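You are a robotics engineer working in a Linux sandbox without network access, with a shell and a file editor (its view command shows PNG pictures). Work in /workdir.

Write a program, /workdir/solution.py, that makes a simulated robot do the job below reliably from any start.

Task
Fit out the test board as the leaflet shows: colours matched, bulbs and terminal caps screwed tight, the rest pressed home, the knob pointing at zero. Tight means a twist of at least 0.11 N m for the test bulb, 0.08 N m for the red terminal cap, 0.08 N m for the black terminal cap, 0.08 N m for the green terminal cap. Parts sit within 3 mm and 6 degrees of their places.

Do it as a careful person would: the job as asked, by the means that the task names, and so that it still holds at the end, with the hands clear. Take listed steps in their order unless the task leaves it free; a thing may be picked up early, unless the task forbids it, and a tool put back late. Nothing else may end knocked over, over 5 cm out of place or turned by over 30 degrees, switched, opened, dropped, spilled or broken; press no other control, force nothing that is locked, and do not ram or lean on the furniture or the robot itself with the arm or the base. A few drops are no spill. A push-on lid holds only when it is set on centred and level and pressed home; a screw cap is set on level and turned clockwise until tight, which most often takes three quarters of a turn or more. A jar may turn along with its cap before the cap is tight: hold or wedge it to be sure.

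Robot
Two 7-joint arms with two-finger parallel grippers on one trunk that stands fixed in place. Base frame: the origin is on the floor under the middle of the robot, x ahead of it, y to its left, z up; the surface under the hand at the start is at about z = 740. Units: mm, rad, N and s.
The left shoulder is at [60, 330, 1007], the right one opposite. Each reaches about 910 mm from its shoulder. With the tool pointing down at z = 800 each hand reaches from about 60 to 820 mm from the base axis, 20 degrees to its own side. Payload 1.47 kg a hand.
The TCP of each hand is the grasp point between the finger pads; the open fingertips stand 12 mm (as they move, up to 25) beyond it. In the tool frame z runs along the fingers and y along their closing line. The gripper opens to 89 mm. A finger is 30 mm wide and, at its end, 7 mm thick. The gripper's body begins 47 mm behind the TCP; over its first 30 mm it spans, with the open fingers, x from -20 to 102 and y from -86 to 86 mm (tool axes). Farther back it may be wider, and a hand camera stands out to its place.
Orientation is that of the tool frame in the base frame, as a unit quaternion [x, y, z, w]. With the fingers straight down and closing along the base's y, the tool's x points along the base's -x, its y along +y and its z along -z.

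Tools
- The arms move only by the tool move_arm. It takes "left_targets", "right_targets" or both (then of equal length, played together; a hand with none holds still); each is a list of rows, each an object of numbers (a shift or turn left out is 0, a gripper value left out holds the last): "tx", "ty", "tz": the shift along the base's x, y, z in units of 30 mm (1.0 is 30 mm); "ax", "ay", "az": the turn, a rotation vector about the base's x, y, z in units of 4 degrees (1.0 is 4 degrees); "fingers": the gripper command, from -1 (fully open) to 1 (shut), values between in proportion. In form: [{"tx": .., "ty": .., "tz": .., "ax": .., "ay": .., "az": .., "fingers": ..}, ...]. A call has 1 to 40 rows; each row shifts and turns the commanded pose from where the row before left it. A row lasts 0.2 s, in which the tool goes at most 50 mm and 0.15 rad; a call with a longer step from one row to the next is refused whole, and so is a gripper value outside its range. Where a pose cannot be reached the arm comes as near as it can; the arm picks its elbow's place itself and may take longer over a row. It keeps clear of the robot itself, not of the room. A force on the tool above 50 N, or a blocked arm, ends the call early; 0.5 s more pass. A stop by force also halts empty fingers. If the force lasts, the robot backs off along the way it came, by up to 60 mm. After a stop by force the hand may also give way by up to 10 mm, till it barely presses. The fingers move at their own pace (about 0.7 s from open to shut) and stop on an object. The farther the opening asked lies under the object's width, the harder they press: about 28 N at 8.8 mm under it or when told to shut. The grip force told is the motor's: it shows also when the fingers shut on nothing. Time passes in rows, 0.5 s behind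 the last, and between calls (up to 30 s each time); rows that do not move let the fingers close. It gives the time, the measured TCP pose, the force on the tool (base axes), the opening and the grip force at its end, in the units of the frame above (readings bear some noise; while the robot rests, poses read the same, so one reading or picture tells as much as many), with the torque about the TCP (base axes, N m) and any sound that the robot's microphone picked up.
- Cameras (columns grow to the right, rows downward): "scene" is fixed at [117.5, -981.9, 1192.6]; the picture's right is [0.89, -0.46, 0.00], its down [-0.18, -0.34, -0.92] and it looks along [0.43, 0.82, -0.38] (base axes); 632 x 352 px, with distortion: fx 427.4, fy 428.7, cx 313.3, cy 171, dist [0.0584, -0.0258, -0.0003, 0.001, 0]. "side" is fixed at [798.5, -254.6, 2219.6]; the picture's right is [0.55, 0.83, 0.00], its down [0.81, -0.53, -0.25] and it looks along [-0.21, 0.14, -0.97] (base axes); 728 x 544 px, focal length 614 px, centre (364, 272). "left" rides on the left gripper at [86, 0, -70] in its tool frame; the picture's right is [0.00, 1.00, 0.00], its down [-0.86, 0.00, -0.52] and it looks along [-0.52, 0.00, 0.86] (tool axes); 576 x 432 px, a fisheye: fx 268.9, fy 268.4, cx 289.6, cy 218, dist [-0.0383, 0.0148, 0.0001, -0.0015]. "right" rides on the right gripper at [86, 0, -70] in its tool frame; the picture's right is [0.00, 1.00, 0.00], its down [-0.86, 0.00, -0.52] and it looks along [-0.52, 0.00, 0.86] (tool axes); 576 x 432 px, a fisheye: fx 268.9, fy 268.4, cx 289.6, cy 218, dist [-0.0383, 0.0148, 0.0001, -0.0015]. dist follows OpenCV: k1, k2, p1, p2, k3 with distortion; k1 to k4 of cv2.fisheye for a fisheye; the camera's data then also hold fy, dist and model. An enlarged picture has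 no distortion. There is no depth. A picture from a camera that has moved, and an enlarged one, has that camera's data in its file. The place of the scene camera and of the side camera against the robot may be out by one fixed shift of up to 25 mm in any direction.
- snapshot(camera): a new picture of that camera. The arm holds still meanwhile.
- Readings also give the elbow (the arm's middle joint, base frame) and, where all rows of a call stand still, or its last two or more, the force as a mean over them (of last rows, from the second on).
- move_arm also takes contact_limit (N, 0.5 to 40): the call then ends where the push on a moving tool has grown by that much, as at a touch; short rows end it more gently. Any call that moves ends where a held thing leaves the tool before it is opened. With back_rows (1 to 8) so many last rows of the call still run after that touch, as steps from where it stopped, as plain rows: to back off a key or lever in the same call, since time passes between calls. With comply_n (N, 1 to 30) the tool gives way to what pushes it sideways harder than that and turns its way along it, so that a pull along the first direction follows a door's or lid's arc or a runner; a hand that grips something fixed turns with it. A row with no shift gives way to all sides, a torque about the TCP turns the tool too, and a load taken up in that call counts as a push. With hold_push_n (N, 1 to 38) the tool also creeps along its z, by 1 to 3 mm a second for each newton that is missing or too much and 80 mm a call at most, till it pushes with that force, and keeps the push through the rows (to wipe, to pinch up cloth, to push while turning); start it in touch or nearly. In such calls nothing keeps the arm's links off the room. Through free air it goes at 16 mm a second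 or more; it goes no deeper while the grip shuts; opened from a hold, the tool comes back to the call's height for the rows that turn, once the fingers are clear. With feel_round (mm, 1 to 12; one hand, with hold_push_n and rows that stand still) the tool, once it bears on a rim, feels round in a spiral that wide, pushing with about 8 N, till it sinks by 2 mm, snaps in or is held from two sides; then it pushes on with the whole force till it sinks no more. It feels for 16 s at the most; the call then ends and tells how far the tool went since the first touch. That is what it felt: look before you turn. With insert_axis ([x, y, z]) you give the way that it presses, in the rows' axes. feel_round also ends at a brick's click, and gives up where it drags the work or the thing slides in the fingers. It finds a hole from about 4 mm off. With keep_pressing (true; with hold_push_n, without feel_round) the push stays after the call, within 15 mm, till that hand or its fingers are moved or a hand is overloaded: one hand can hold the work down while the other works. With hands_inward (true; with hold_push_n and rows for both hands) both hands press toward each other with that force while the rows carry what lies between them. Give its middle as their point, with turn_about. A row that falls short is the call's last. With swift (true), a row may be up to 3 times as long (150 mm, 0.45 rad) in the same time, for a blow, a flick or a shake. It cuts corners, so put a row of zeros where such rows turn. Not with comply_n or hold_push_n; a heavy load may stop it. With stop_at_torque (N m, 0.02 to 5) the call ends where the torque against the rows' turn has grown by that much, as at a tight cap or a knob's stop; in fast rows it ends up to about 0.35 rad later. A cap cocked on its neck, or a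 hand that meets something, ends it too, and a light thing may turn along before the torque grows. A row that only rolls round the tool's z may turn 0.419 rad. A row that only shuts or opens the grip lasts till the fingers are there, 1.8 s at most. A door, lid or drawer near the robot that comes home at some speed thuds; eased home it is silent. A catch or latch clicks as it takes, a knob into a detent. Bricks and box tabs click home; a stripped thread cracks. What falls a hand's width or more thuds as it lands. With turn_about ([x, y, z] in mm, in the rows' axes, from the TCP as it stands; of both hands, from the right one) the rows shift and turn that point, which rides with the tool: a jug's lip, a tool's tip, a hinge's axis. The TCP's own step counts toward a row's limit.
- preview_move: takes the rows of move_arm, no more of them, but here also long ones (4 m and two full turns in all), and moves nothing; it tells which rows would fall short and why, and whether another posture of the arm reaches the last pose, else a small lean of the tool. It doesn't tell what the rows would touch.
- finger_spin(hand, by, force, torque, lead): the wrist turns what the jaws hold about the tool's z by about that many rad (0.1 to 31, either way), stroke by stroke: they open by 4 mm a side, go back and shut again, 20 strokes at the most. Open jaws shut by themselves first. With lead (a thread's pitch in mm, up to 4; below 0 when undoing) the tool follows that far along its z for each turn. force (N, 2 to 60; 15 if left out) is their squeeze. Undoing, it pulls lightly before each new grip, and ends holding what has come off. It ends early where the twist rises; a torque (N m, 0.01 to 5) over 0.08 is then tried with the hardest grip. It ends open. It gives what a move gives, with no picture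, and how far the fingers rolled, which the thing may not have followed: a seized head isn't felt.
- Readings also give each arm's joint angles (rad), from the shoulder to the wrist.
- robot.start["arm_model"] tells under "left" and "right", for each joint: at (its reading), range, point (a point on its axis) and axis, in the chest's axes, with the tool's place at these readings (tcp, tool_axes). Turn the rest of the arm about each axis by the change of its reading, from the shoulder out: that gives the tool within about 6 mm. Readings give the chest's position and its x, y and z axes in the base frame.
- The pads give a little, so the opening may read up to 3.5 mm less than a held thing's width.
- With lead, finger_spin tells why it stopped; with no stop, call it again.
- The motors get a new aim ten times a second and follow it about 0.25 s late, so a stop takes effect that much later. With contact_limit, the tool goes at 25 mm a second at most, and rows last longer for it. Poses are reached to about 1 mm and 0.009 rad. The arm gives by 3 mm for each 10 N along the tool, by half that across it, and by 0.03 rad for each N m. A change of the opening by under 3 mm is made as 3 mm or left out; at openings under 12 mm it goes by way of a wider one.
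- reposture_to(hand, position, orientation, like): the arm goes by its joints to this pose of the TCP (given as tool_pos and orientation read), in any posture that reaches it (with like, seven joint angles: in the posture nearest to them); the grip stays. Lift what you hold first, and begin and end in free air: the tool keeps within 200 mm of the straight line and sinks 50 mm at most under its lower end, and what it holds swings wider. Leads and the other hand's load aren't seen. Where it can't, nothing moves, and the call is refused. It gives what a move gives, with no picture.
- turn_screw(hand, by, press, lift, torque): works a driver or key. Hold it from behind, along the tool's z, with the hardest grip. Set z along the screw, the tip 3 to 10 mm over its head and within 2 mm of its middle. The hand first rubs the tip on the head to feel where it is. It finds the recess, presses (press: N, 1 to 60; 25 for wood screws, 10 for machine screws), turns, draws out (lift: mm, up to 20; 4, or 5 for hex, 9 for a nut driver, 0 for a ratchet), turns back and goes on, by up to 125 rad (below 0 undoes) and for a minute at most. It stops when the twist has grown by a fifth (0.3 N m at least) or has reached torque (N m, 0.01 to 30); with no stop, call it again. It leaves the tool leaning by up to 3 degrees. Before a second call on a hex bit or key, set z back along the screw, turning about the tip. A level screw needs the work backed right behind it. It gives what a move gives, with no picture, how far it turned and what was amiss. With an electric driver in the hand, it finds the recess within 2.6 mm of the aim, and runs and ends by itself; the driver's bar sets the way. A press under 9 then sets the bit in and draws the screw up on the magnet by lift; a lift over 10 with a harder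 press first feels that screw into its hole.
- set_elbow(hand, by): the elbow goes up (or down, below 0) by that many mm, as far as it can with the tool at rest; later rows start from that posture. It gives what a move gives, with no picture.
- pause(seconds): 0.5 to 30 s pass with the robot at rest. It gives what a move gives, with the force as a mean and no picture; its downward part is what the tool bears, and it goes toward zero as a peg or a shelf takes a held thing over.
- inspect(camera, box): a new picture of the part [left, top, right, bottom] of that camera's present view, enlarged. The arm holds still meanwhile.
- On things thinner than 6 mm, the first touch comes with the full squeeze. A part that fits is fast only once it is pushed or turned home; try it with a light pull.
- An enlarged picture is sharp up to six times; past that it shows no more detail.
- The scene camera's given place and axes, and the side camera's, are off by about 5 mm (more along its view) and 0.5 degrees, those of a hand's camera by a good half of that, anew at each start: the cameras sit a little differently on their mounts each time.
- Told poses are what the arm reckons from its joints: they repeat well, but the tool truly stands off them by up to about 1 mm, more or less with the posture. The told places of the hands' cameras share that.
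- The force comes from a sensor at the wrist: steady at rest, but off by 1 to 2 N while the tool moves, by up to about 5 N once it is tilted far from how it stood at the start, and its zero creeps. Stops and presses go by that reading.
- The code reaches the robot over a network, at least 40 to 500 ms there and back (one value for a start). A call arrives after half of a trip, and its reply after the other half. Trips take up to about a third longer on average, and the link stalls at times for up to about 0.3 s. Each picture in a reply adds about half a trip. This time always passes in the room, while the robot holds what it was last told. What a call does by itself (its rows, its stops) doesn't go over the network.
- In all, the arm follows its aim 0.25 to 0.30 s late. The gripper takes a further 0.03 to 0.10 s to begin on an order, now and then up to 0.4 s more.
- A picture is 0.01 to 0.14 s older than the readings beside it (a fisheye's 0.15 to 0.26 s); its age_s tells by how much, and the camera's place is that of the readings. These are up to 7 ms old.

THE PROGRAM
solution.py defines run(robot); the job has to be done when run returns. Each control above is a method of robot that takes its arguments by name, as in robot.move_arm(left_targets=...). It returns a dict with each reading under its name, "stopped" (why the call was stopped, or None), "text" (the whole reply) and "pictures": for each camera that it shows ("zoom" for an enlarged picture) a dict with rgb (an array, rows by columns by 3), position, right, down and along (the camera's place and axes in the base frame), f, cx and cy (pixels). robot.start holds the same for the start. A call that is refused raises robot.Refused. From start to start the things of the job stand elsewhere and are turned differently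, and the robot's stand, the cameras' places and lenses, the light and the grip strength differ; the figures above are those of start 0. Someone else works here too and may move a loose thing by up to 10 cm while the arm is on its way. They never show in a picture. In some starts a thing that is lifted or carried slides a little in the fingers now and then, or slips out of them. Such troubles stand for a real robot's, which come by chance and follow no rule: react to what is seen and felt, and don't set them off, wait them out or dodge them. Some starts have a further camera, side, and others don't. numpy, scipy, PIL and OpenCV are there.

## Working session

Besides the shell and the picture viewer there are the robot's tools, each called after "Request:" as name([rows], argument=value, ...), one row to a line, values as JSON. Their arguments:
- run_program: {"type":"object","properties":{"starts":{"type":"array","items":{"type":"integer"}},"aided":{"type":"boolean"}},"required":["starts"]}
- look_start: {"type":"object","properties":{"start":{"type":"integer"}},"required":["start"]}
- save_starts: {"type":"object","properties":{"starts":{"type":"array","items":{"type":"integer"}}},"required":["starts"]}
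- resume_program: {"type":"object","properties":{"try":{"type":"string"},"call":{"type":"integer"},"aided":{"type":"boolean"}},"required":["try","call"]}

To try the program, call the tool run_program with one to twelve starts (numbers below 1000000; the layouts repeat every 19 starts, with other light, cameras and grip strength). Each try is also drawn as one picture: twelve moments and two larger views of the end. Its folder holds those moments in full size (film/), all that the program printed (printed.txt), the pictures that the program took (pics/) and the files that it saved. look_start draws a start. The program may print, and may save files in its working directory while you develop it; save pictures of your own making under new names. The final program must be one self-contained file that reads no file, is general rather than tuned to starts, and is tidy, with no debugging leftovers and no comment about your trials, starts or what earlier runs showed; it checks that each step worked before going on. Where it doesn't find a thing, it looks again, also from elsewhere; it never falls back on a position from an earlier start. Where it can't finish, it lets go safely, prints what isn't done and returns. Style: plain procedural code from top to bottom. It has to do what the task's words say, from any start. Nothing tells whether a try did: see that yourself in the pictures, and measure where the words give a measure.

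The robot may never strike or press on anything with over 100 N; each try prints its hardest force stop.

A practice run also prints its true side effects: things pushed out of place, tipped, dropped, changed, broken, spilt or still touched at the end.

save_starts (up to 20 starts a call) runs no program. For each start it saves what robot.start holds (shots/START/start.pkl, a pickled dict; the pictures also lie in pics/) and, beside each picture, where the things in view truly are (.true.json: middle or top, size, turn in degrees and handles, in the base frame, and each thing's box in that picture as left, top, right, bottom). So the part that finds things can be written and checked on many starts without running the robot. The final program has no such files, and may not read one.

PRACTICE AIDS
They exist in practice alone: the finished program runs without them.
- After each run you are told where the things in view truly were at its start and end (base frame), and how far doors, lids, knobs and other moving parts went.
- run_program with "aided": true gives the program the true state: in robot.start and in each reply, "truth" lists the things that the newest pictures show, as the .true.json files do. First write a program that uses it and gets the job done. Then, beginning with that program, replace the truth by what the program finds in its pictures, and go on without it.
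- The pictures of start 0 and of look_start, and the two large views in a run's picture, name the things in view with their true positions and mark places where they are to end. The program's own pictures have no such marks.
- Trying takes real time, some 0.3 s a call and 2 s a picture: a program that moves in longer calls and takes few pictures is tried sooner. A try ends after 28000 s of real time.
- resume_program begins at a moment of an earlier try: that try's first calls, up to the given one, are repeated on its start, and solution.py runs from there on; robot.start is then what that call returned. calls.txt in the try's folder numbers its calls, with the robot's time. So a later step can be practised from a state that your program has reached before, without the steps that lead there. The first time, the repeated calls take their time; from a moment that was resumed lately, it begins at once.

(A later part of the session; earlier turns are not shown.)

View /workdir/pics/a.png

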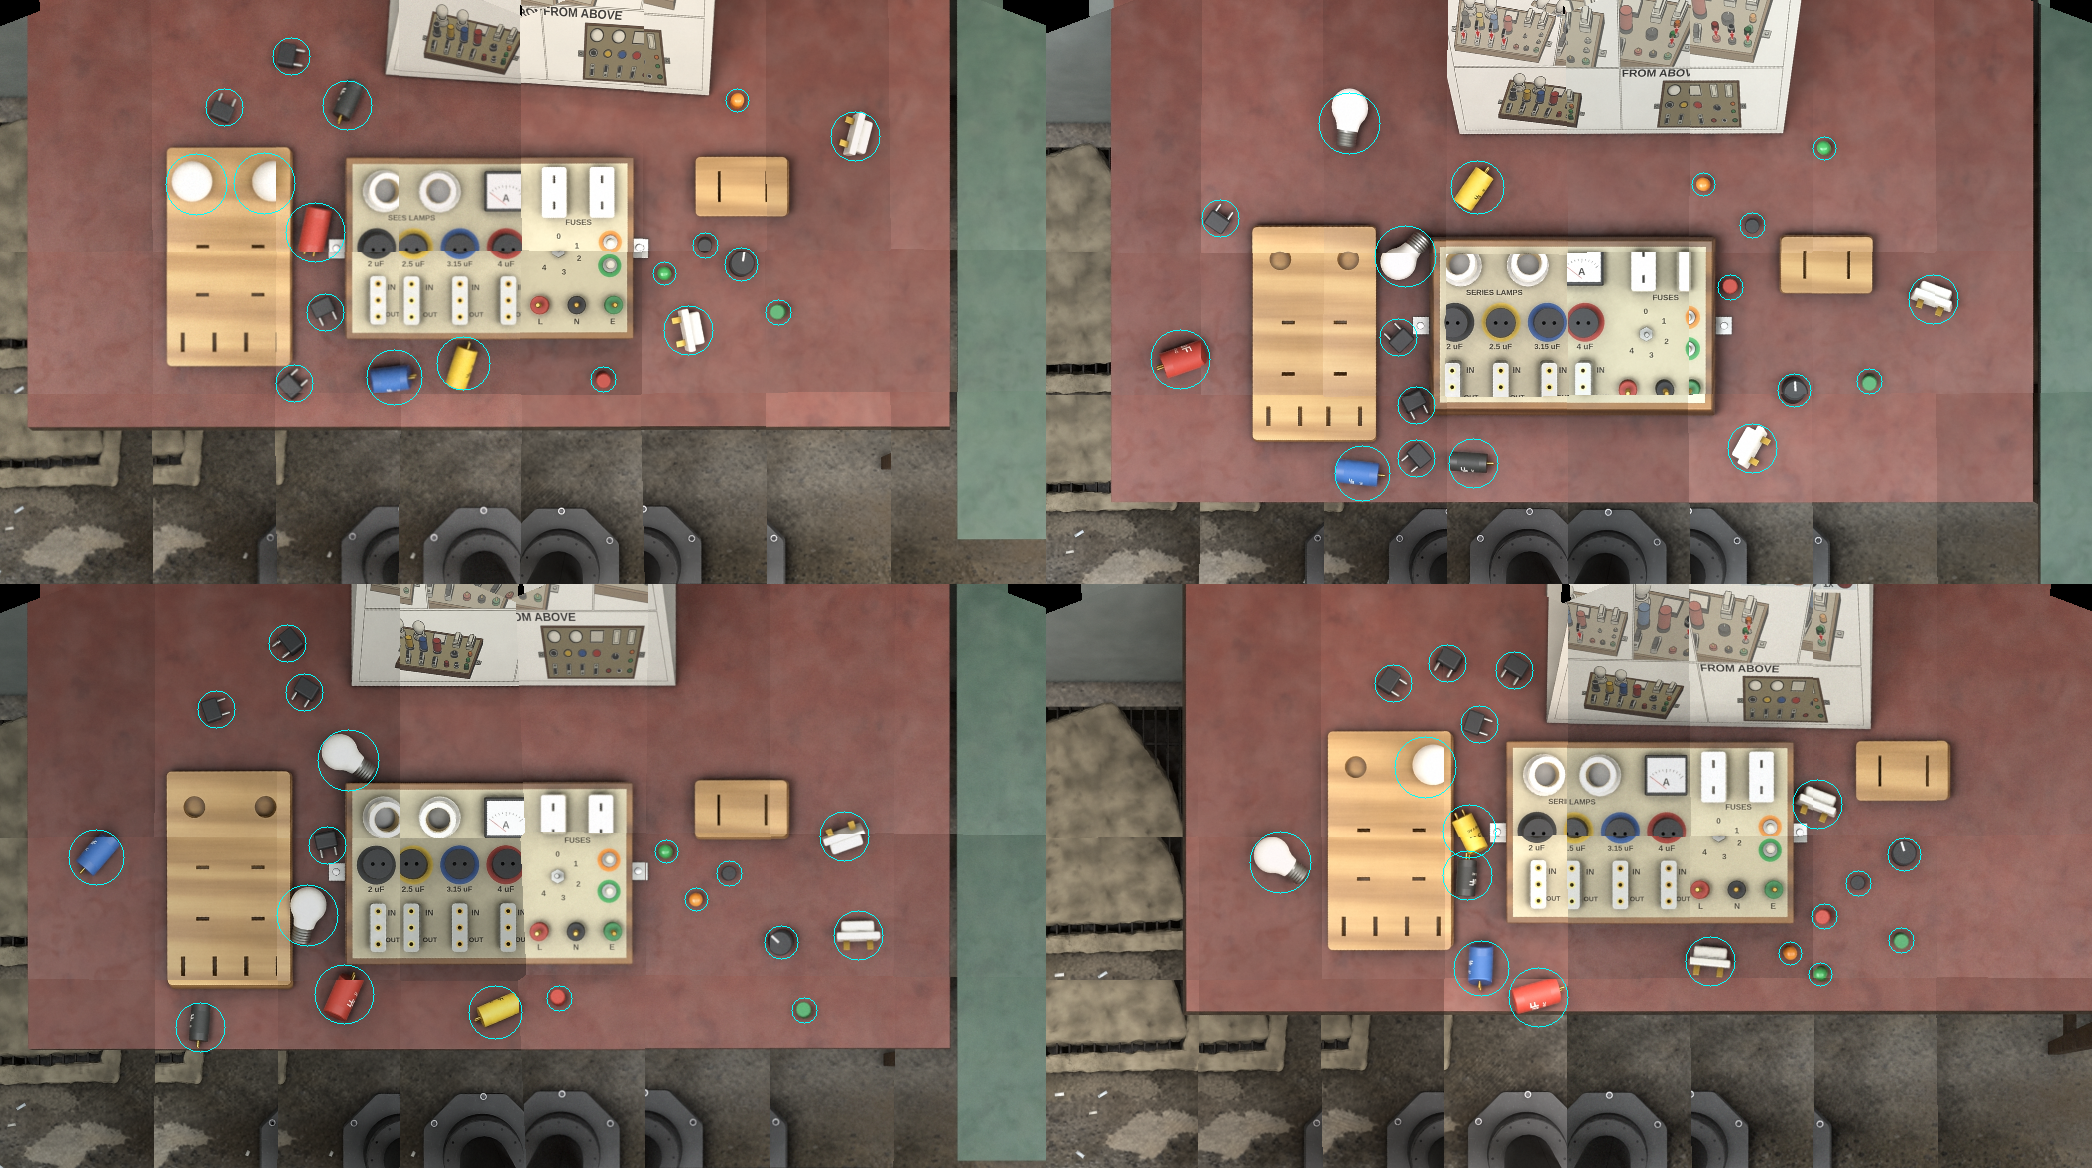

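```bash
cd /workdir && wc -l dev/src/*.py && cat dev/src/h_plan.py
```

```text
  168 dev/src/a_base.py
  167 dev/src/b_shapes.py
  272 dev/src/c_motion.py
   96 dev/src/d_views.py
  233 dev/src/e_scene.py
  149 dev/src/f_fit.py
  184 dev/src/g_find.py
  269 dev/src/h_plan.py
  500 dev/src/i_work.py
 2038 total


# ---------------------------------------------------------------- choosing grasps and places
# A grasp's use is "axial" (from the top, ready to set the part in), "side" (by the shank, camera toward the
# pins, ready to pass it on) or "carry" (anyhow, only to lay it elsewhere). A grip is a part's pose in the tool frame.

STANDOFF = 65.0
SURE_DEPTH = 2.5  # a grasp must still hold if the fingers stop this much too early
SIDEWAYS = frame(-Z, -X)
FROM_ABOVE = frame(X, -Z)
LENGTHWISE = frame(Y, -X)
FINGER_ROOM = ((18, 4, 0), (12, 2, 3), (14, 0, 6), (7, 2, 9), (5, 0, 16))  # spare opening, margin, cost


def gripped(kind, tips):
    """The grip and the opening when the middle of the fingertips has this pose in the part's frame."""
    x, y, z = apply(inverse(tips), kind.points).T
    y = y[(np.abs(x) < 15) & (z < 0) & (z > -40)]
    y = y if len(y) > 2 else np.zeros(1)
    return inverse(tips @ shift([0, (y.max() + y.min()) / 2, -tip(np.ptp(y))])), np.ptp(y)


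def facing(kind, place, direction):
    """The roll about a part's axis, as far as its shape is the same, that turns its x toward a direction."""
    x, y, _ = direction @ place[:3, :3]
    degrees = np.degrees(np.arctan2(y, x))
    return turn(Z, degrees if kind.round else 180 * round(degrees / 180))


def squared(part):
    """A part's pose with x up if it lies, and ahead if it stands."""
    return part.pose @ facing(part.kind, part.pose, Z if abs(part.pose[2, 2]) < 0.9 else X)


def attitudes(kind, use):
    """Orientations of the tool in a part's frame, each with a cost."""
    rolls = [turn(Z, roll) for roll in range(0, 360, 12 if kind.round else 180 if use == "side" else 90)]
    if use == "axial":
        return [(0, roll @ FROM_ABOVE) for roll in rolls]
    if use == "side":
        return [(6 + abs(pitch) / 2, roll @ SIDEWAYS @ turn(Y, pitch)) for roll in rolls for pitch in (0, -10, 10)]
    leans = {"fuse": (0, -12, 12), "lens": ()}.get(kind.family, (0,))
    return ([(0, roll @ SIDEWAYS @ turn(Y, pitch)) for roll in rolls for pitch in range(0, 360, 12)]
            + [((20 if kind is BULB else 8) + abs(lean) / 2, turn(Z, roll) @ LENGTHWISE @ turn(Z, flip) @ turn(X, lean))
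               for roll, flip, lean in product(range(0, 360, 12), (0, 180), leans)])


def footholds(kind, use, attitude):
    """Poses of the fingertips in a part's frame, each with a cost, the cheapest first."""
    if use == "axial":
        return [(rise, shift((kind.hold + rise) * Z) @ attitude) for rise in (0, 2.5, 5)]
    heights = [kind.shank - 15] if use == "side" else kind.waists
    centred = use == "side" or kind is LINK and abs(attitude[2, 1]) > 0.9  # a pad must bear on both pins or on none
    spots = product(enumerate(heights), (0,) if centred else (0, -7, 7, -11.5, 11.5), (9, 6.5, 4.4, 3))
    return sorted(((2 * k + abs(across) / 3 + 12 / depth, shift(height * Z) @ attitude @ shift([across, 0, depth]))
                   for (k, height), across, depth in spots), key=lambda foothold: foothold[0])


def finger_room(place, width):
    """The cost and the opening with which the fingers can come to a pose and shut there, or None."""
    shut = apply(place, pad_points(round(width))) - 1.2 * Z
    if free(shut, 0):
        for spare, margin, cost in FINGER_ROOM:
            if free(shut, margin) and free(apply(place, hand_points(round(width + spare))) - 1.2 * Z, margin):
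                return cost, min(width + spare, OPEN)
    return None


def effort(hand, place, back=STANDOFF):
    """How hard it is for an arm to work at a pose, and to come from above or behind it; None if it cannot."""
    q = posture(hand, place)
    if q is None or not fits(hand, place, q, PALM_POINTS, 4):
        return None
    for stop in (place, shift(back * Z) @ place, place @ shift(-back * Z)):
        there = posture(hand, stop, q)
        if (there is None or strain(there) > 2.1 or np.abs(there[:, None] - JOINT_RANGE).min() < 0.08
                or gap_between_arms(limb(hand, stop, there, PALM_POINTS), RESTING_LIMB[OTHER[hand]]) < 50):
            return None
    return 4 * strain(q) + 2 * max(1.3 - q[3], 0) + 20 * max(q[3] - 2.5, 0) + 0.2 * abs(q[6])


def grasps(hand, part, use):
    """Yields the grasps of one use with which a hand can take a part, the more upright ones first."""
    own, options = squared(part), []
    for cost, attitude in attitudes(part.kind, use):
        _, closing, along = (own @ attitude)[2, :3]
        tilt, skew = np.degrees(np.arccos(np.clip(-along, -1, 1))), np.degrees(np.arcsin(min(abs(closing), 1)))
        if tilt < 62 and skew < 36:
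            options.append((cost + tilt / 4 + skew / 3, attitude))
    for cost, attitude in sorted(options, key=lambda option: option[0]):
        if posture(hand, pose((own @ attitude)[:3, :3], middle(part)) @ shift(-25 * Z)) is None:
            continue
        best = None
        for extra, tips in footholds(part.kind, use, attitude):
            if (best is None or cost + extra < best.cost) and apply(own @ tips, [15 * X, -15 * X])[:, 2].min() > world.table + 1.2:
                grip, width = gripped(part.kind, tips)
                tried = any(close(own @ inverse(grip), failed, 5, 8) for failed in world.failed_grasps)
                room = None if tried or width < 8 else finger_room(own @ inverse(grip), width)
                if (room is not None and (best is None or cost + extra + room[0] < best.cost)
                        and gripped(part.kind, tips @ shift(-SURE_DEPTH * Z))[1] > width - 1.5):
                    best = SimpleNamespace(part=part, hand=hand, use=use, tool=inverse(grip), width=width,
                                           gap=room[1], cost=cost + extra + room[0])
        if best is not None:
            work = effort(hand, own @ best.tool)
            if work is not None:
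                best.cost += work
                yield best


def grip_of(grasp):
    return inverse(squared(grasp.part) @ grasp.tool) @ grasp.part.pose


def next_seat(kind):
    return world.board @ next(seat for step_kind, seat in world.steps + STEPS if step_kind is kind)


def seating(kind, hand, grip, width):
    """The cost and the part's pose for the easiest way to bring a part so gripped to its seat, or None."""
    options = []
    for roll in range(0, 360, {"knob": 360, "bulb": 30, "lens": 30, "cap": 30}.get(kind.family, 180)):
        seat = next_seat(kind) @ turn(Z, roll)
        place = seat @ inverse(grip)
        room, work = finger_room(place, width), effort(hand, place, 48)
        if room is not None and work is not None:
            options.append((room[0] + work, seat))
    return min(options, key=lambda option: option[0], default=None)


def setting_hands(kind):
    """The hands that can set a part in once it has been passed to them, with the cost."""
    grip, width = gripped(kind, shift(max(kind.shank + 2.5, kind.hold) * Z) @ FROM_ABOVE)
    ways = {hand: seating(kind, hand, grip, width) for hand in HANDS}
    return {hand: way[0] for hand, way in ways.items() if way is not None}


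def direct_grasp(part, setters):
    """The best grasp that brings a part to its seat without laying it down again, or None."""
    options = []
    for hand, cost in setters.items():
        options += [(cost + grasp.cost, grasp) for grasp in islice(grasps(OTHER[hand], part, "side"), 3)]
        for grasp in islice(grasps(hand, part, "axial"), 30):
            way = seating(part.kind, hand, grip_of(grasp), grasp.width)
            if way is not None:
                options.append((way[0] + grasp.cost, grasp))
    return min(options, key=lambda option: option[0], default=(0, None))[1]


def clearings(kind, near):
    """Bare spots on the table, the roomy ones that both arms reach first."""
    bare = (world.heights[0] < world.table + 0.5) & footprint(world.table_top)
    room = CELL * cv2.distanceTransform(np.uint8(bare), cv2.DIST_L2, 5)[::7, ::7].ravel()
    spots = MAP_CORNER + CELL * np.indices(MAP_SHAPE)[:, ::7, ::7].reshape(2, -1).T
    reach = np.max([np.linalg.norm(spots - SHOULDER[hand][:2], axis=1) for hand in HANDS], axis=0)
    edge = spots[:, 0] - world.table_top[:, 0].min()
    cost = (np.maximum(kind.radius + 25 - room, 0) + np.maximum(reach - 620, 0) / 4 + np.maximum(65 - edge, 0) / 2
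            + np.linalg.norm(spots - near[:2], axis=1) / 100)
    for doubtful in world.to_look_at:
        room[np.linalg.norm(spots - doubtful[:2], axis=1) < 70] = 0
    chosen = []
    for k in np.argsort(cost + 1000 * (room < 0.6 * kind.radius + 12))[:600]:
        if all(np.linalg.norm(spots[k] - spot) > 25 for spot in chosen):
            chosen.append(spots[k])
    return chosen[:40]


def better_place(kind, hand, grip, width, near):
    """A pose on the bare table where a hand can lay a part so gripped and from where it can go to its seat."""
    setters, best = setting_hands(kind), None
    toward_wrist = facing(kind, grip, -Z)
    ways = [turn(Y, kind.lying) @ turn(Z, 180) @ inverse(toward_wrist)] + [np.eye(4)] * bool(kind.small)
    for count, spot in enumerate(clearings(kind, near)):
        if best is not None and best[0] < 12 + 2 * count:
            break
        for attitude, yaw in product(ways, range(0, 360, 30)):
            rest_pose = laid(kind, turn(Z, yaw) @ attitude, spot, world.table)
            place = rest_pose @ inverse(grip)
            if place[2, 2] > -0.4 or not free(apply(rest_pose, kind.points[::3]) + 0.5 * Z, 8):
                continue
            room = finger_room(shift(0.5 * Z) @ place, width)
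            work = None if room is None else effort(hand, place)
            onward = None if work is None else direct_grasp(SimpleNamespace(kind=kind, pose=rest_pose), setters)
            if onward is not None and (best is None or count + room[0] + work + onward.cost < best[0]):
                best = count + room[0] + work + onward.cost, rest_pose
    return None if best is None else best[1]


def any_place(kind, hand, grip, near):
    """A pose on the bare table where a hand that points straight down can leave a part so gripped."""
    for spot in clearings(kind, near):
        own = laid(kind, frame([*(spot - SHOULDER[hand][:2]), 0], -Z) @ grip, spot, world.table)
        if effort(hand, own @ inverse(grip)) is not None:
            return own
    raise Setback("there is no place to lay the " + kind.name)


def carrying_grasp(part):
    """The best grasp with which a part can be moved to a better place, or None."""
    options = [grasp for hand in HANDS for grasp in islice(grasps(hand, part, "carry"), 12)]
    for grasp in sorted(options, key=lambda grasp: grasp.cost)[:8]:
        if better_place(part.kind, grasp.hand, grip_of(grasp), grasp.width, middle(part)) is not None:
            return grasp
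    return None


def loose_parts(kind=None):
    return [part for part in world.parts if part.pose is not None and not part.done and (kind is None or part.kind is kind)]


def best_grasp(part, setters):
    """The best grasp of a part: one that leads straight to its seat, unless moving it first is much easier."""
    direct = direct_grasp(part, setters)
    carrying = carrying_grasp(part) if direct is None or direct.cost > 20 else None
    if carrying is not None:
        carrying.cost += 18
    return min(filter(None, (direct, carrying)), key=lambda grasp: grasp.cost, default=None)


def dragging(part, setters):
    """How the shut fingertips, pressed on a part's top, can drag it to where it can be gripped; or None."""
    points = apply(part.pose, part.kind.points)
    crest = points[points[:, 2] > points[:, 2].max() - 1].mean(0)
    core, on_table = 0.8 * points + 0.2 * middle(part), footprint(world.table_top)
    ways = [distance * heading(bearing) for distance in (25, 50) for bearing in range(0, 360, 20)]
    rolls = part.kind.round and not part.kind.small
    for way in sorted(ways, key=lambda way: np.linalg.norm(way) + rolls * np.linalg.norm(np.cross(way, part.pose[:3, 2]))):
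        if (all(free(core + share * way, 0) for share in (0.25, 0.5, 0.75)) and free(points + way + Z, 0)
                and on_table[cells(points + 1.5 * way)].all()
                and best_grasp(SimpleNamespace(kind=part.kind, pose=shift(way) @ part.pose), setters)):
            for tilt, hand, yaw in product((0, 15, -15, 30, -30), HANDS, range(0, 360, 30)):
                place = frame(heading(yaw), -Z, crest) @ turn(Y, tilt) @ shift([15 * np.sign(tilt), 0, -tip(0)])
                if all(finger_room(stop, 0) and effort(hand, stop) is not None for stop in (place, shift(way) @ place)):
                    return SimpleNamespace(part=part, hand=hand, use="drag", place=place, way=way)
    return None


def on_its_seat(part):
    return np.linalg.norm((part.pose - next_seat(part.kind))[:2, 3]) < 6


def choose_grasp(kind):
    """The grasp with which to go on: of a part of this kind if at all possible, else of one that is in its way.

    Failing that, or after several missed grips, a way to drag the part free.
    """
    wanted, options = list(filter(on_its_seat, loose_parts(kind))) or loose_parts(kind), []
    redraw(wanted)
    setters = setting_hands(kind)
    for part in wanted:
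        redraw([part])
        missed = sum(np.linalg.norm(failed[:3, 3] - middle(part)) < 60 for failed in world.failed_grasps)
        options.append(best_grasp(part, setters) if missed < 3 else None)
    if any(options):
        return min(filter(None, options), key=lambda grasp: grasp.cost)
    for part, neighbour in product(wanted, loose_parts()):
        if neighbour is not part and np.linalg.norm(middle(part) - middle(neighbour)) < 90:
            redraw([part, neighbour])
            if best_grasp(part, setters):
                redraw([neighbour])
                grasp = carrying_grasp(neighbour)
                if grasp is not None:
                    return grasp
    world.failed_grasps.clear()
    for part in wanted:
        redraw([part])
        grasp = dragging(part, setters)
        if grasp is not None:
            return grasp
    return None
```

```bash
cd /workdir && cat dev/src/i_work.py
```

```text
# ---------------------------------------------------------------- keeping track of the parts

def missing_kinds():
    return [kind for kind in KINDS
            for _ in range(sum(k is kind for k, _ in STEPS) - sum(part.kind is kind for part in world.parts))]


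def forget(part):
    world.parts = [other for other in world.parts if other is not part]
    world.held = {hand: None if held is part else held for hand, held in world.held.items()}
    redraw()


def lose(part, spot, why):
    """Gives up what is known of a part; the surroundings of the spot will be looked at next."""
    forget(part)
    world.to_look_at.append(np.r_[spot[:2], world.table])
    raise Setback("the " + part.kind.name + " " + why)


def take_stock(views):
    """Brings the list of loose parts up to date with new views."""
    views = [view for view in views if view is not None]
    for part in loose_parts():
        showing = views_of([view for view in views if shows(view, middle(part), part.kind.radius)], middle(part), 0)
        if len(showing) > 1:
            place, fit = settle(part, showing)
            log("  stock", part.kind.name, middle(part), part.fit, fit, apart(place, part.pose))  #DBG
            if fit < 0.7 * min(part.fit, 1):
                forget(part)
    world.parts += detect(views, missing_kinds(), world.parts)
    redraw()


def look_round(spot):
    take_stock([look(spot, 190, 330, lean - Z) for lean in (0.25 * Y, -0.25 * Y, -0.25 * X)])


def survey_again():
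    world.survey_due, views = False, survey()
    map_fixtures(views)
    take_stock(views)


# ---------------------------------------------------------------- picking up and laying down

def withdraw(hand, vector):
    """Moves a hand straight out of a tight spot. After a push the arm may need to be told twice."""
    goal = shift(vector) @ tool(hand)
    if straight(hand, goal, 15) is None and not close(tool(hand), goal, 4, 5):
        straight(hand, goal, 15)


def shuts_on(hand, width):
    return -4.5 < set_fingers(hand, 0) - width < 2.5


def take(hand, part, own, grip_pose, use):
    """Notes that a hand, meant to be at grip_pose, has shut on a part whose pose was own; the pads centre it."""
    off = apply(inverse(tool(hand)), grip_pose[:3, 3]) * [1, 0, 1]
    part.grip[hand] = shift(off) @ inverse(grip_pose) @ own
    part.pose, part.use, part.width = None, use, opening(hand)
    world.held[hand] = part
    redraw()


def check_held(hand):
    part = world.held[hand]
    if opening(hand) < min(part.width - 6, 5):
        lose(part, tool(hand)[:3, 3], "slipped out of the fingers")


def check_grip(hand, cameras):
    """Measures how a part sits in a hand with the cameras of these hands. One alone only tells of a clear slide."""
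    part, place, both = world.held[hand], tool(hand), len(cameras) > 1
    kind, grip = part.kind, part.grip[hand]
    views = [photo(camera, apply(place @ grip, kind.middle), kind.radius + 12) for camera in cameras]
    check_held(hand)
    points, sights = apply(grip, kind.points), [(view, place) for view in views]
    pinched = points[(np.abs(points[:, 0]) < 15) & (points[:, 2] < tip(part.width))]
    downward = unit(-place[2, :3] * [1, 0, 1] + 0.01 * Z)
    axes = frame(np.cross(Y, downward), downward, pinched.mean(0) * [1, 0, 1] if len(pinched) else tip(part.width) * Z)
    measured, fit = refine(kind, grip, sights, axes, (2 if both else 0.4, 0.5, 2.5, 0.7, 3, 0.7))
    if fit < 0.9:
        wider = refine(kind, grip, sights, axes, (5 if both else 1, 0.5, 6, 1, 12, 1))
        measured, fit = wider if wider[1] > fit + 0.08 else (measured, fit)
    if both and kind.family == "capacitor":
        measured = inverse(place) @ find_pins(kind, place @ measured, views, np.inf if part.use == "side" else 7)
    change = apply(measured, kind.bottom * Z) - apply(grip, kind.bottom * Z)
    slid = np.linalg.norm(change) > 2 or measured[:3, 2] @ grip[:3, 2] < np.cos(np.radians(6))
    log("  grip", kind.name, hand, len(cameras), "fit", fit, "foot moved", change, "turned", np.degrees(twist(grip, measured)), "SLID" * bool(slid))  #DBG
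    event("grip", kind=kind.name, views=[v.number for v in views], before=tool(hand) @ grip, pose=tool(hand) @ measured, fit=fit)  #DBG
    if fit > 0.5 and (both or slid):
        part.grip[hand] = measured
        if measured[:3, 2] @ grip[:3, 2] < 0:
            part.use = "carry"
            raise Setback("the " + kind.name + " is held the wrong way round")
    if kind is KNOB and part.use == "axial":
        part.grip[hand] = inverse(place) @ aim_pointer(place @ part.grip[hand], views[0])


def recognise(part, view):
    """Checks in a close view that a part lies where it was, and corrects its pose."""
    place, fit = settle(part, [view])
    log("  hover", part.kind.name, "fit", part.fit, fit, "moved", apply(place, part.kind.middle) - middle(part), np.degrees(twist(part.pose, place)))  #DBG
    event("hover", kind=part.kind.name, views=[view.number], before=part.pose, pose=place, fit=fit)  #DBG
    if fit < 0.55:
        lose(part, middle(part), "is not where it was")
    part.pose = aim_pointer(place, view) if part.kind is KNOB else place


def pick_up(grasp):
    part, hand, planned = grasp.part, grasp.hand, squared(grasp.part)
    log("PICK", part.kind.name, hand, grasp.use, middle(part), "cost", float(grasp.cost), "z", (planned @ grasp.tool)[:3, 2], "w", float(grasp.width), float(grasp.gap))  #DBG
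    redraw()
    travel(hand, planned @ grasp.tool @ shift(-STANDOFF * Z), grasp.gap)
    recognise(part, photo(hand, middle(part), part.kind.radius + 20))
    place = part.pose @ facing(part.kind, part.pose, planned[:3, 0]) @ grasp.tool
    redraw([part])
    room = finger_room(place, grasp.width)
    if not close(place, planned @ grasp.tool, *((1.5, 2.5) if room is None else (15, 15))):
        raise Setback("the " + part.kind.name + " has to be taken otherwise")
    gap = grasp.gap if room is None else room[1]
    if abs(gap - opening(hand)) > 2:
        set_fingers(hand, gap)
    if approach(hand, place, place[:3, 2]) > 2.5 or not shuts_on(hand, grasp.width):
        world.failed_grasps.append(place)
        set_fingers(hand, gap)
        withdraw(hand, -STANDOFF * place[:3, 2])
        lose(part, middle(part), "could not be gripped")
    take(hand, part, part.pose, place, grasp.use)
    withdraw(hand, 60 * Z)
    check_held(hand)


def drag(grasp):
    """Presses lightly on a part with the shut fingertips and slides it over the table."""
    part, hand = grasp.part, grasp.hand
    log("DRAG", part.kind.name, hand, middle(part), grasp.way, grasp.place[:3, 2])  #DBG
    redraw()
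    travel(hand, shift(STANDOFF * Z) @ grasp.place, 0)
    if 1 < approach(hand, shift(-5 * Z) @ grasp.place, -Z, limit=3, slowly=9) < 9:
        follow(hand, between(tool(hand), shift(grasp.way) @ tool(hand), 2.5), hold_push_n=4)
    withdraw(hand, STANDOFF * Z)
    lose(part, middle(part), "had to be dragged free")


def let_go(hand, gap, own):
    """Opens a hand; its part then has the given pose."""
    world.held[hand].pose, world.held[hand] = own, None
    set_fingers(hand, gap)
    redraw()


def put_down(hand):
    """Lays a hand's part on the bare table, where it is easy to take again."""
    part = world.held[hand]
    check_grip(hand, [hand])
    own = None if part.setbacks > 4 else better_place(part.kind, hand, part.grip[hand], part.width, tool(hand)[:3, 3])
    if own is None:
        own = any_place(part.kind, hand, part.grip[hand], tool(hand)[:3, 3])
    log("PUT", part.kind.name, hand, own[:3, 3], "z", (own @ inverse(part.grip[hand]))[:3, 2])  #DBG
    travel(hand, shift(55 * Z) @ own @ inverse(part.grip[hand]))
    check_grip(hand, [hand])
    lowest = apply(tool(hand) @ part.grip[hand], part.kind.corners)[:, 2].min()
    place = shift((world.table - lowest - 2) * Z) @ tool(hand)
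    # A part that has swivelled in the fingers touches early, but gives way at a second touch.
    down = any(approach(hand, place, -Z, limit=4, slowly=7) < 10 for _ in range(4))
    check_held(hand)
    if not down:
        withdraw(hand, 50 * Z)
        world.to_look_at.append(np.r_[apply(own, part.kind.middle)[:2], world.table])
        raise Setback("something is in the way of the " + part.kind.name)
    let_go(hand, part.width + 16, own)
    withdraw(hand, 20 * Z - 40 * place[:3, 2])


# ---------------------------------------------------------------- from hand to hand

MEETING = np.array([430.0, 0, 915])


def presented(giver):
    """A held part's pose in its hand, rolled so that its x points where the hand that holds it sideways is."""
    part = world.held[giver]
    return part.grip[giver] @ facing(part.kind, part.grip[giver], -Z if part.use == "side" else X)


def receiving(giver):
    """The tool pose and opening with which the other hand takes a part, clear of the giver's fingers."""
    part, own = world.held[giver], presented(giver)
    pads = apply(inverse(own), pad_points(round(part.width)))
    taken = pads[np.abs(pads[:, 0]) < 18, 2]
    if part.use == "side":
        tips = shift(taken.max(initial=part.kind.hold - 2.5) * Z + 2.5 * Z) @ FROM_ABOVE
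    else:
        tips = shift(taken.min(initial=part.kind.shank + 2.5) * Z - 17.5 * Z) @ SIDEWAYS @ shift(4.4 * Z)
    grip, width = gripped(part.kind, tips)
    return tool(giver) @ own @ inverse(grip), width


def present(giver):
    """Brings both hands together, at right angles, and measures the grip with both cameras."""
    side = SIDE[giver if world.held[giver].use == "side" else OTHER[giver]]
    travel(giver, frame([0, side, 1], [0, -side, 1], MEETING) @ inverse(presented(giver)))
    check_held(giver)
    place, width = receiving(giver)
    travel(OTHER[giver], place @ shift(-80 * Z), max(width + 18, 40))
    check_grip(giver, [giver, OTHER[giver]])
    world.held[giver].shown = True


def hand_over(giver):
    """Passes a part from a hand that holds it sideways to one that takes it from the top, or back."""
    part, taker = world.held[giver], OTHER[giver]
    log("PASS", part.kind.name, giver, part.use)  #DBG
    present(giver)
    place, width = receiving(giver)
    own, given_width = tool(giver) @ part.grip[giver], part.width
    if width < 8 or approach(taker, place, place[:3, 2]) > 2.5 or not shuts_on(taker, width):
        set_fingers(taker, width + 18)
        withdraw(taker, -80 * place[:3, 2])
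        raise Setback("the " + part.kind.name + " could not be passed on")
    take(taker, part, own, place, "axial" if part.use == "side" else "side")
    let_go(giver, given_width + 20, None)
    withdraw(giver, -70 * tool(giver)[:3, 2])
    check_grip(taker, [taker, giver])


# ---------------------------------------------------------------- setting parts in

PITCH = {"bulb": 3.6, "cap": 1.0}
TWIST = {"bulb": 0.15, "cap": 0.12}
LEAST_ROLL = 12.0  # rad; a thread that gets tight sooner is cocked
HEIGHT_DOUBT = 4.0  # by which a height felt with an arm may be out
PUSH = {"fuse": 24, "capacitor": 24, "link": 12, "knob": 8, "lens": 6, "bulb": 5, "cap": 5}  # with the part in the grip
GIVE_UP, GIVE_OUT = 0.85, 0.27  # mm by which an arm gives for each newton that it bears


def height_over(hand, seat):
    return (tool(hand) @ world.held[hand].grip[hand] - seat)[2, 3]


def force_on(hand):
    return np.array(world.readings[hand + "_ft_force"])


def nudge(hand, vector, **options):
    row = dict(zip(("tx", "ty", "tz"), (np.asarray(vector) / 30).tolist()))
    call("move_arm", **{hand + "_targets": [row, {}, {}]}, **options)


def snapped():
    """Whether something has snapped in, and has not popped out again."""
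    return [sound for sound in world.sounds if sound in ("snap", "pop")][-1:] == ["snap"]


def sink(hand, goal, force, pinned=False):
    """Pushes a hand down step by step till it is as low as a point, bears with this force or something snaps.

    The hand keeps over the point till it first bears, and from then on gives way sideways, unless it is pinned.
    """
    zero, aim = force_on(hand), tool(hand)[:3, 3]
    inward = unit((SHOULDER[hand] - goal) * [1, 1, 0])
    push, lean, guided, world.sounds = 0 * Z, 0.0, False, []
    for _ in range(24):
        bearing, miss = pinned or push[2] > 1.5, goal - tool(hand)[:3, 3]
        guided = not pinned and (guided or bearing)
        stride = min(4 if bearing else 2.5, GIVE_UP * (force + 2 - push[2]))
        more_lean = bearing * GIVE_OUT * (push[2] + stride / GIVE_UP) - lean
        aside = more_lean * inward + (0.2 * push * bearing + 0.7 * miss * (not guided)) * [1, 1, 0]
        if push[2] < 26:
            nudge(hand, aside - stride * Z)
        else:
            nudge(hand, aside, hold_push_n=min(push[2] + 8, 38))
        aim, lean, push = aim + aside - stride * Z, lean + more_lean, force_on(hand) - zero
        log("     sink", float(stride), tool(hand)[:3, 3] - goal, "F", push, world.sounds)  #DBG
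        if push[2] > force or tool(hand)[2, 3] < goal[2] or snapped():
            break
    nudge(hand, np.clip(tool(hand)[:3, 3] - aim, -15, 42))
    log("     eased", tool(hand)[:3, 3] - goal, "F", force_on(hand) - zero, world.sounds)  #DBG


def lead_in(hand, seat):
    """Sets a held part into its seat, feeling for the way if it must. Gives whether it sits there."""
    part = world.held[hand]
    kind, place = part.kind, seat @ inverse(part.grip[hand])
    well_in = kind.rim - (4 if kind.family in PITCH else 2.5)
    if approach(hand, shift((kind.rim + 3) * Z) @ place, -Z) > 5:
        return False
    log("  over", (tool(hand) - place)[:3, 3])  #DBG
    sink(hand, place[:3, 3] - 2.5 * Z, min(PUSH[kind.family], 12))
    if not snapped() and height_over(hand, seat) > (kind.rim - 1 if kind.family == "capacitor" else well_in):
        nudge(hand, 0 * Z, hold_push_n=10, feel_round=3 if kind.small or part.setbacks else 2, insert_axis=[0, 0, -1])
        log("  felt", (tool(hand) - place)[:3, 3], world.sounds)  #DBG
    if not snapped() and PUSH[kind.family] > 12 and height_over(hand, seat) < kind.rim - 0.6:
        sink(hand, np.r_[tool(hand)[:2, 3], place[2, 3] - 2.5], PUSH[kind.family])
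    if snapped():
        return True
    check_grip(hand, [hand])
    height = height_over(hand, seat)
    log("  sits", float(height), apart(tool(hand) @ part.grip[hand], shift(height * Z) @ seat))  #DBG
    return height < well_in and close(tool(hand) @ part.grip[hand], shift(height * Z) @ seat, 4.5, 4 if kind is KNOB else 8)


def touch_top(hand, kind, seat):
    """Feels for a part's top with the shut fingertips. Gives by how much it stands higher than when it is home."""
    on_top = frame(tool(hand)[:3, 0], -Z, seat[:3, 3] + (kind.top + tip(0) + 0.4) * Z)
    straight(hand, shift((kind.rim + 6) * Z) @ on_top, 15)
    set_fingers(hand, 0)
    approach(hand, shift(-7 * Z) @ on_top, -Z, limit=4, slowly=kind.rim + 8)
    log("  touch at", float((tool(hand) - on_top)[2, 3]), world.sounds)  #DBG
    return (tool(hand) - on_top)[2, 3]


def press_home(hand, kind, seat):
    """Presses a part home unless it has snapped in already. Gives whether it is fast, and its height."""
    height = touch_top(hand, kind, seat)
    home = tool(hand)[:3, 3] - height * Z
    if not snapped() and height > -HEIGHT_DOUBT:
        sink(hand, home - HEIGHT_DOUBT * Z, 37.2, pinned=True)
    return snapped(), tool(hand)[2, 3] - home[2]


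def screw_tight(hand, kind, seat):
    """Screws a part down, and off again unless it gets tight after all its turns. Gives whether it is, and its height."""
    gap, rolled, tight = opening(hand), 0.0, False
    for _ in range(3):
        if not tight:
            text = call("finger_spin", hand=hand, by=22, force=15, torque=TWIST[kind.family], lead=PITCH[kind.family])["text"]
            rolled += sum(map(float, re.findall(r"fingers rolled: (-?[\d.]+)", text)))
            tight = "rose to the torque" in text
    fast = tight and rolled > LEAST_ROLL
    if not fast:
        call("finger_spin", hand=hand, by=-min(rolled + 4, 25), force=15, torque=0.3, lead=-PITCH[kind.family])
        set_fingers(hand, gap)
    return fast, touch_top(hand, kind, seat)


def turn_to_zero(hand, seat):
    """Turns the knob till its pointer is seen to stand at zero. Gives whether it does."""
    for _ in range(8):
        set_fingers(hand, 50)
        error = twist(aim_pointer(seat, photo(hand, apply(seat, KNOB.middle), KNOB.radius + 12)), seat)[2]
        log("  pointer off", float(np.degrees(error)))  #DBG
        if abs(error) < np.radians(3.5):
            return True
        place = frame(tool(hand)[:3, 0], -Z, apply(seat, (KNOB.hold + tip(32)) * Z))
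        approach(hand, place, -Z)
        set_fingers(hand, 0)
        follow(hand, between(tool(hand), tool(hand) @ turn(Z, -np.degrees(error)), 5), stop_at_torque=0.2)
        set_fingers(hand, 50)
        withdraw(hand, 50 * Z)
    return False


def set_in(hand):
    """Brings a part held from the top to its seat and makes it fast there."""
    part = world.held[hand]
    kind = part.kind
    way = seating(kind, hand, part.grip[hand], part.width)
    if way is None:
        part.setbacks += 2
        raise Setback("the " + kind.name + " cannot be set in as it is held")
    seat = way[1]
    log("SET", kind.name, hand, seat[:3, 3], "cost", float(way[0]))  #DBG
    travel(hand, shift(45 * Z) @ seat @ inverse(part.grip[hand]))
    check_grip(hand, [hand])
    room = finger_room(seat @ inverse(part.grip[hand]), part.width)
    gap = part.width + 8 if room is None else room[1]
    if not lead_in(hand, seat):
        withdraw(hand, 45 * Z)
        part.shown = False
        raise Setback("the " + kind.name + " did not go in")
    on_axis = frame(tool(hand)[:3, 0], -Z, [*(tool(hand) @ part.grip[hand])[:2, 3], tool(hand)[2, 3]])
    let_go(hand, gap, seat)
    if kind.family in PITCH:
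        straight(hand, on_axis, 3)
    fast, height = (screw_tight if kind.family in PITCH else press_home)(hand, kind, seat)
    withdraw(hand, 40 * Z)
    if height < -HEIGHT_DOUBT:
        lose(part, seat[:3, 3], "is not in its seat")
    part.done = fast and height < HEIGHT_DOUBT
    if not part.done:
        part.pose = shift(height * Z) @ seat
        part.setbacks += 1
        raise Setback("the " + kind.name + " is not fast in its seat")
    if kind is KNOB and not turn_to_zero(hand, seat):
        world.not_done.append("the knob's pointer")
    set_fingers(hand, 60)  #DBG
    view = photo(hand, middle(part), part.kind.radius + 15)  #DBG
    place, fit = refine(part.kind, seat, [(view, np.eye(4))], seat, (0.5, 0.5, 3, 1, 1, 2))  #DBG
    place = aim_pointer(place, view) if part.kind is KNOB else place  #DBG
    log("  seated", part.kind.name, fit, (place - seat)[:3, 3], np.degrees(twist(seat, place)))  #DBG
    event("seated", kind=part.kind.name, views=[view.number], before=seat, pose=place, fit=fit)  #DBG


# ---------------------------------------------------------------- the job

def holding_hand():
    return next((hand for hand in HANDS if world.held[hand] is not None), None)


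def fetch(kind):
    """Picks up a part of this kind, or clears the way for that."""
    grasp = choose_grasp(kind)
    if grasp is None:
        part = loose_parts(kind)[0]
        lose(part, middle(part), "cannot be reached")
    grasp.part.shown = False
    (drag if grasp.use == "drag" else pick_up)(grasp)


def advance(kind):
    """Takes the next step toward having a part of this kind in its seat. Gives whether it is there."""
    hand = holding_hand()
    if hand is not None:
        part = world.held[hand]
        check_held(hand)
        unwanted = part.kind is not kind or part.use == "carry" or part.setbacks > 2
        if unwanted and (part.use != "axial" or part.kind.small or part.setbacks > 4):
            put_down(hand)
            part.setbacks = 0
        elif unwanted or part.use == "side":
            hand_over(hand)
        elif not part.shown and (part.kind.family == "capacitor" or part.setbacks > 0):
            present(hand)
        else:
            set_in(hand)
            return True
    elif world.to_look_at:
        look_round(world.to_look_at.pop())
    elif world.survey_due or not loose_parts(kind):
        survey_again()
    else:
        fetch(kind)
    return False


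def make_safe():
    """Takes the next step toward laying down any capacitor that stands on its pins, where it may topple
    or work a rack out of place. Gives whether none stands."""
    standing = [part for part in loose_parts() if part.kind.family == "capacitor" and part.pose[2, 2] > 0.7]
    if holding_hand() or world.to_look_at:
        return advance(None)
    if standing:
        world.survey_due = True
        fetch(standing[0].kind)
    return not standing


def persist(step, *arguments):
    """Takes steps toward an aim until it is reached or too much has gone wrong. Gives whether it is reached."""
    setbacks, last_survey = 0, world.surveys + 4
    for _ in range(80):
        try:
            if step(*arguments):
                return True
        except Setback as setback:
            print("Setback:", setback)
            log("SETBACK", setback)  #DBG
            setbacks += 1
            world.survey_due |= setbacks % 4 == 0
            if holding_hand():
                world.held[holding_hand()].setbacks += 1
        if setbacks > 14 or world.surveys >= last_survey:
            break
    return False


def hands_clear():
    """Lays down whatever is still held and takes both hands away from the table."""
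    for hand in HANDS * 3:
        try:
            if world.held[hand] is not None:
                put_down(hand)
            rest(hand)
        except Setback as setback:
            print("Setback:", setback)
            if world.held[hand] is not None:
                world.held[hand].setbacks = 9


def run(robot):
    begin(robot)
    try:
        take_stock(get_bearings())
    except Setback as setback:
        print("Nothing is done:", setback)
        return
    world.survey_due = bool(missing_kinds())
    persist(make_safe)
    while world.steps:
        if not persist(advance, world.steps[0][0]):
            world.not_done.append(world.steps[0][0].name)
        world.steps.pop(0)
    hands_clear()
    print("Not done: " + ", ".join(world.not_done) if world.not_done else "The board is fitted out.")
```

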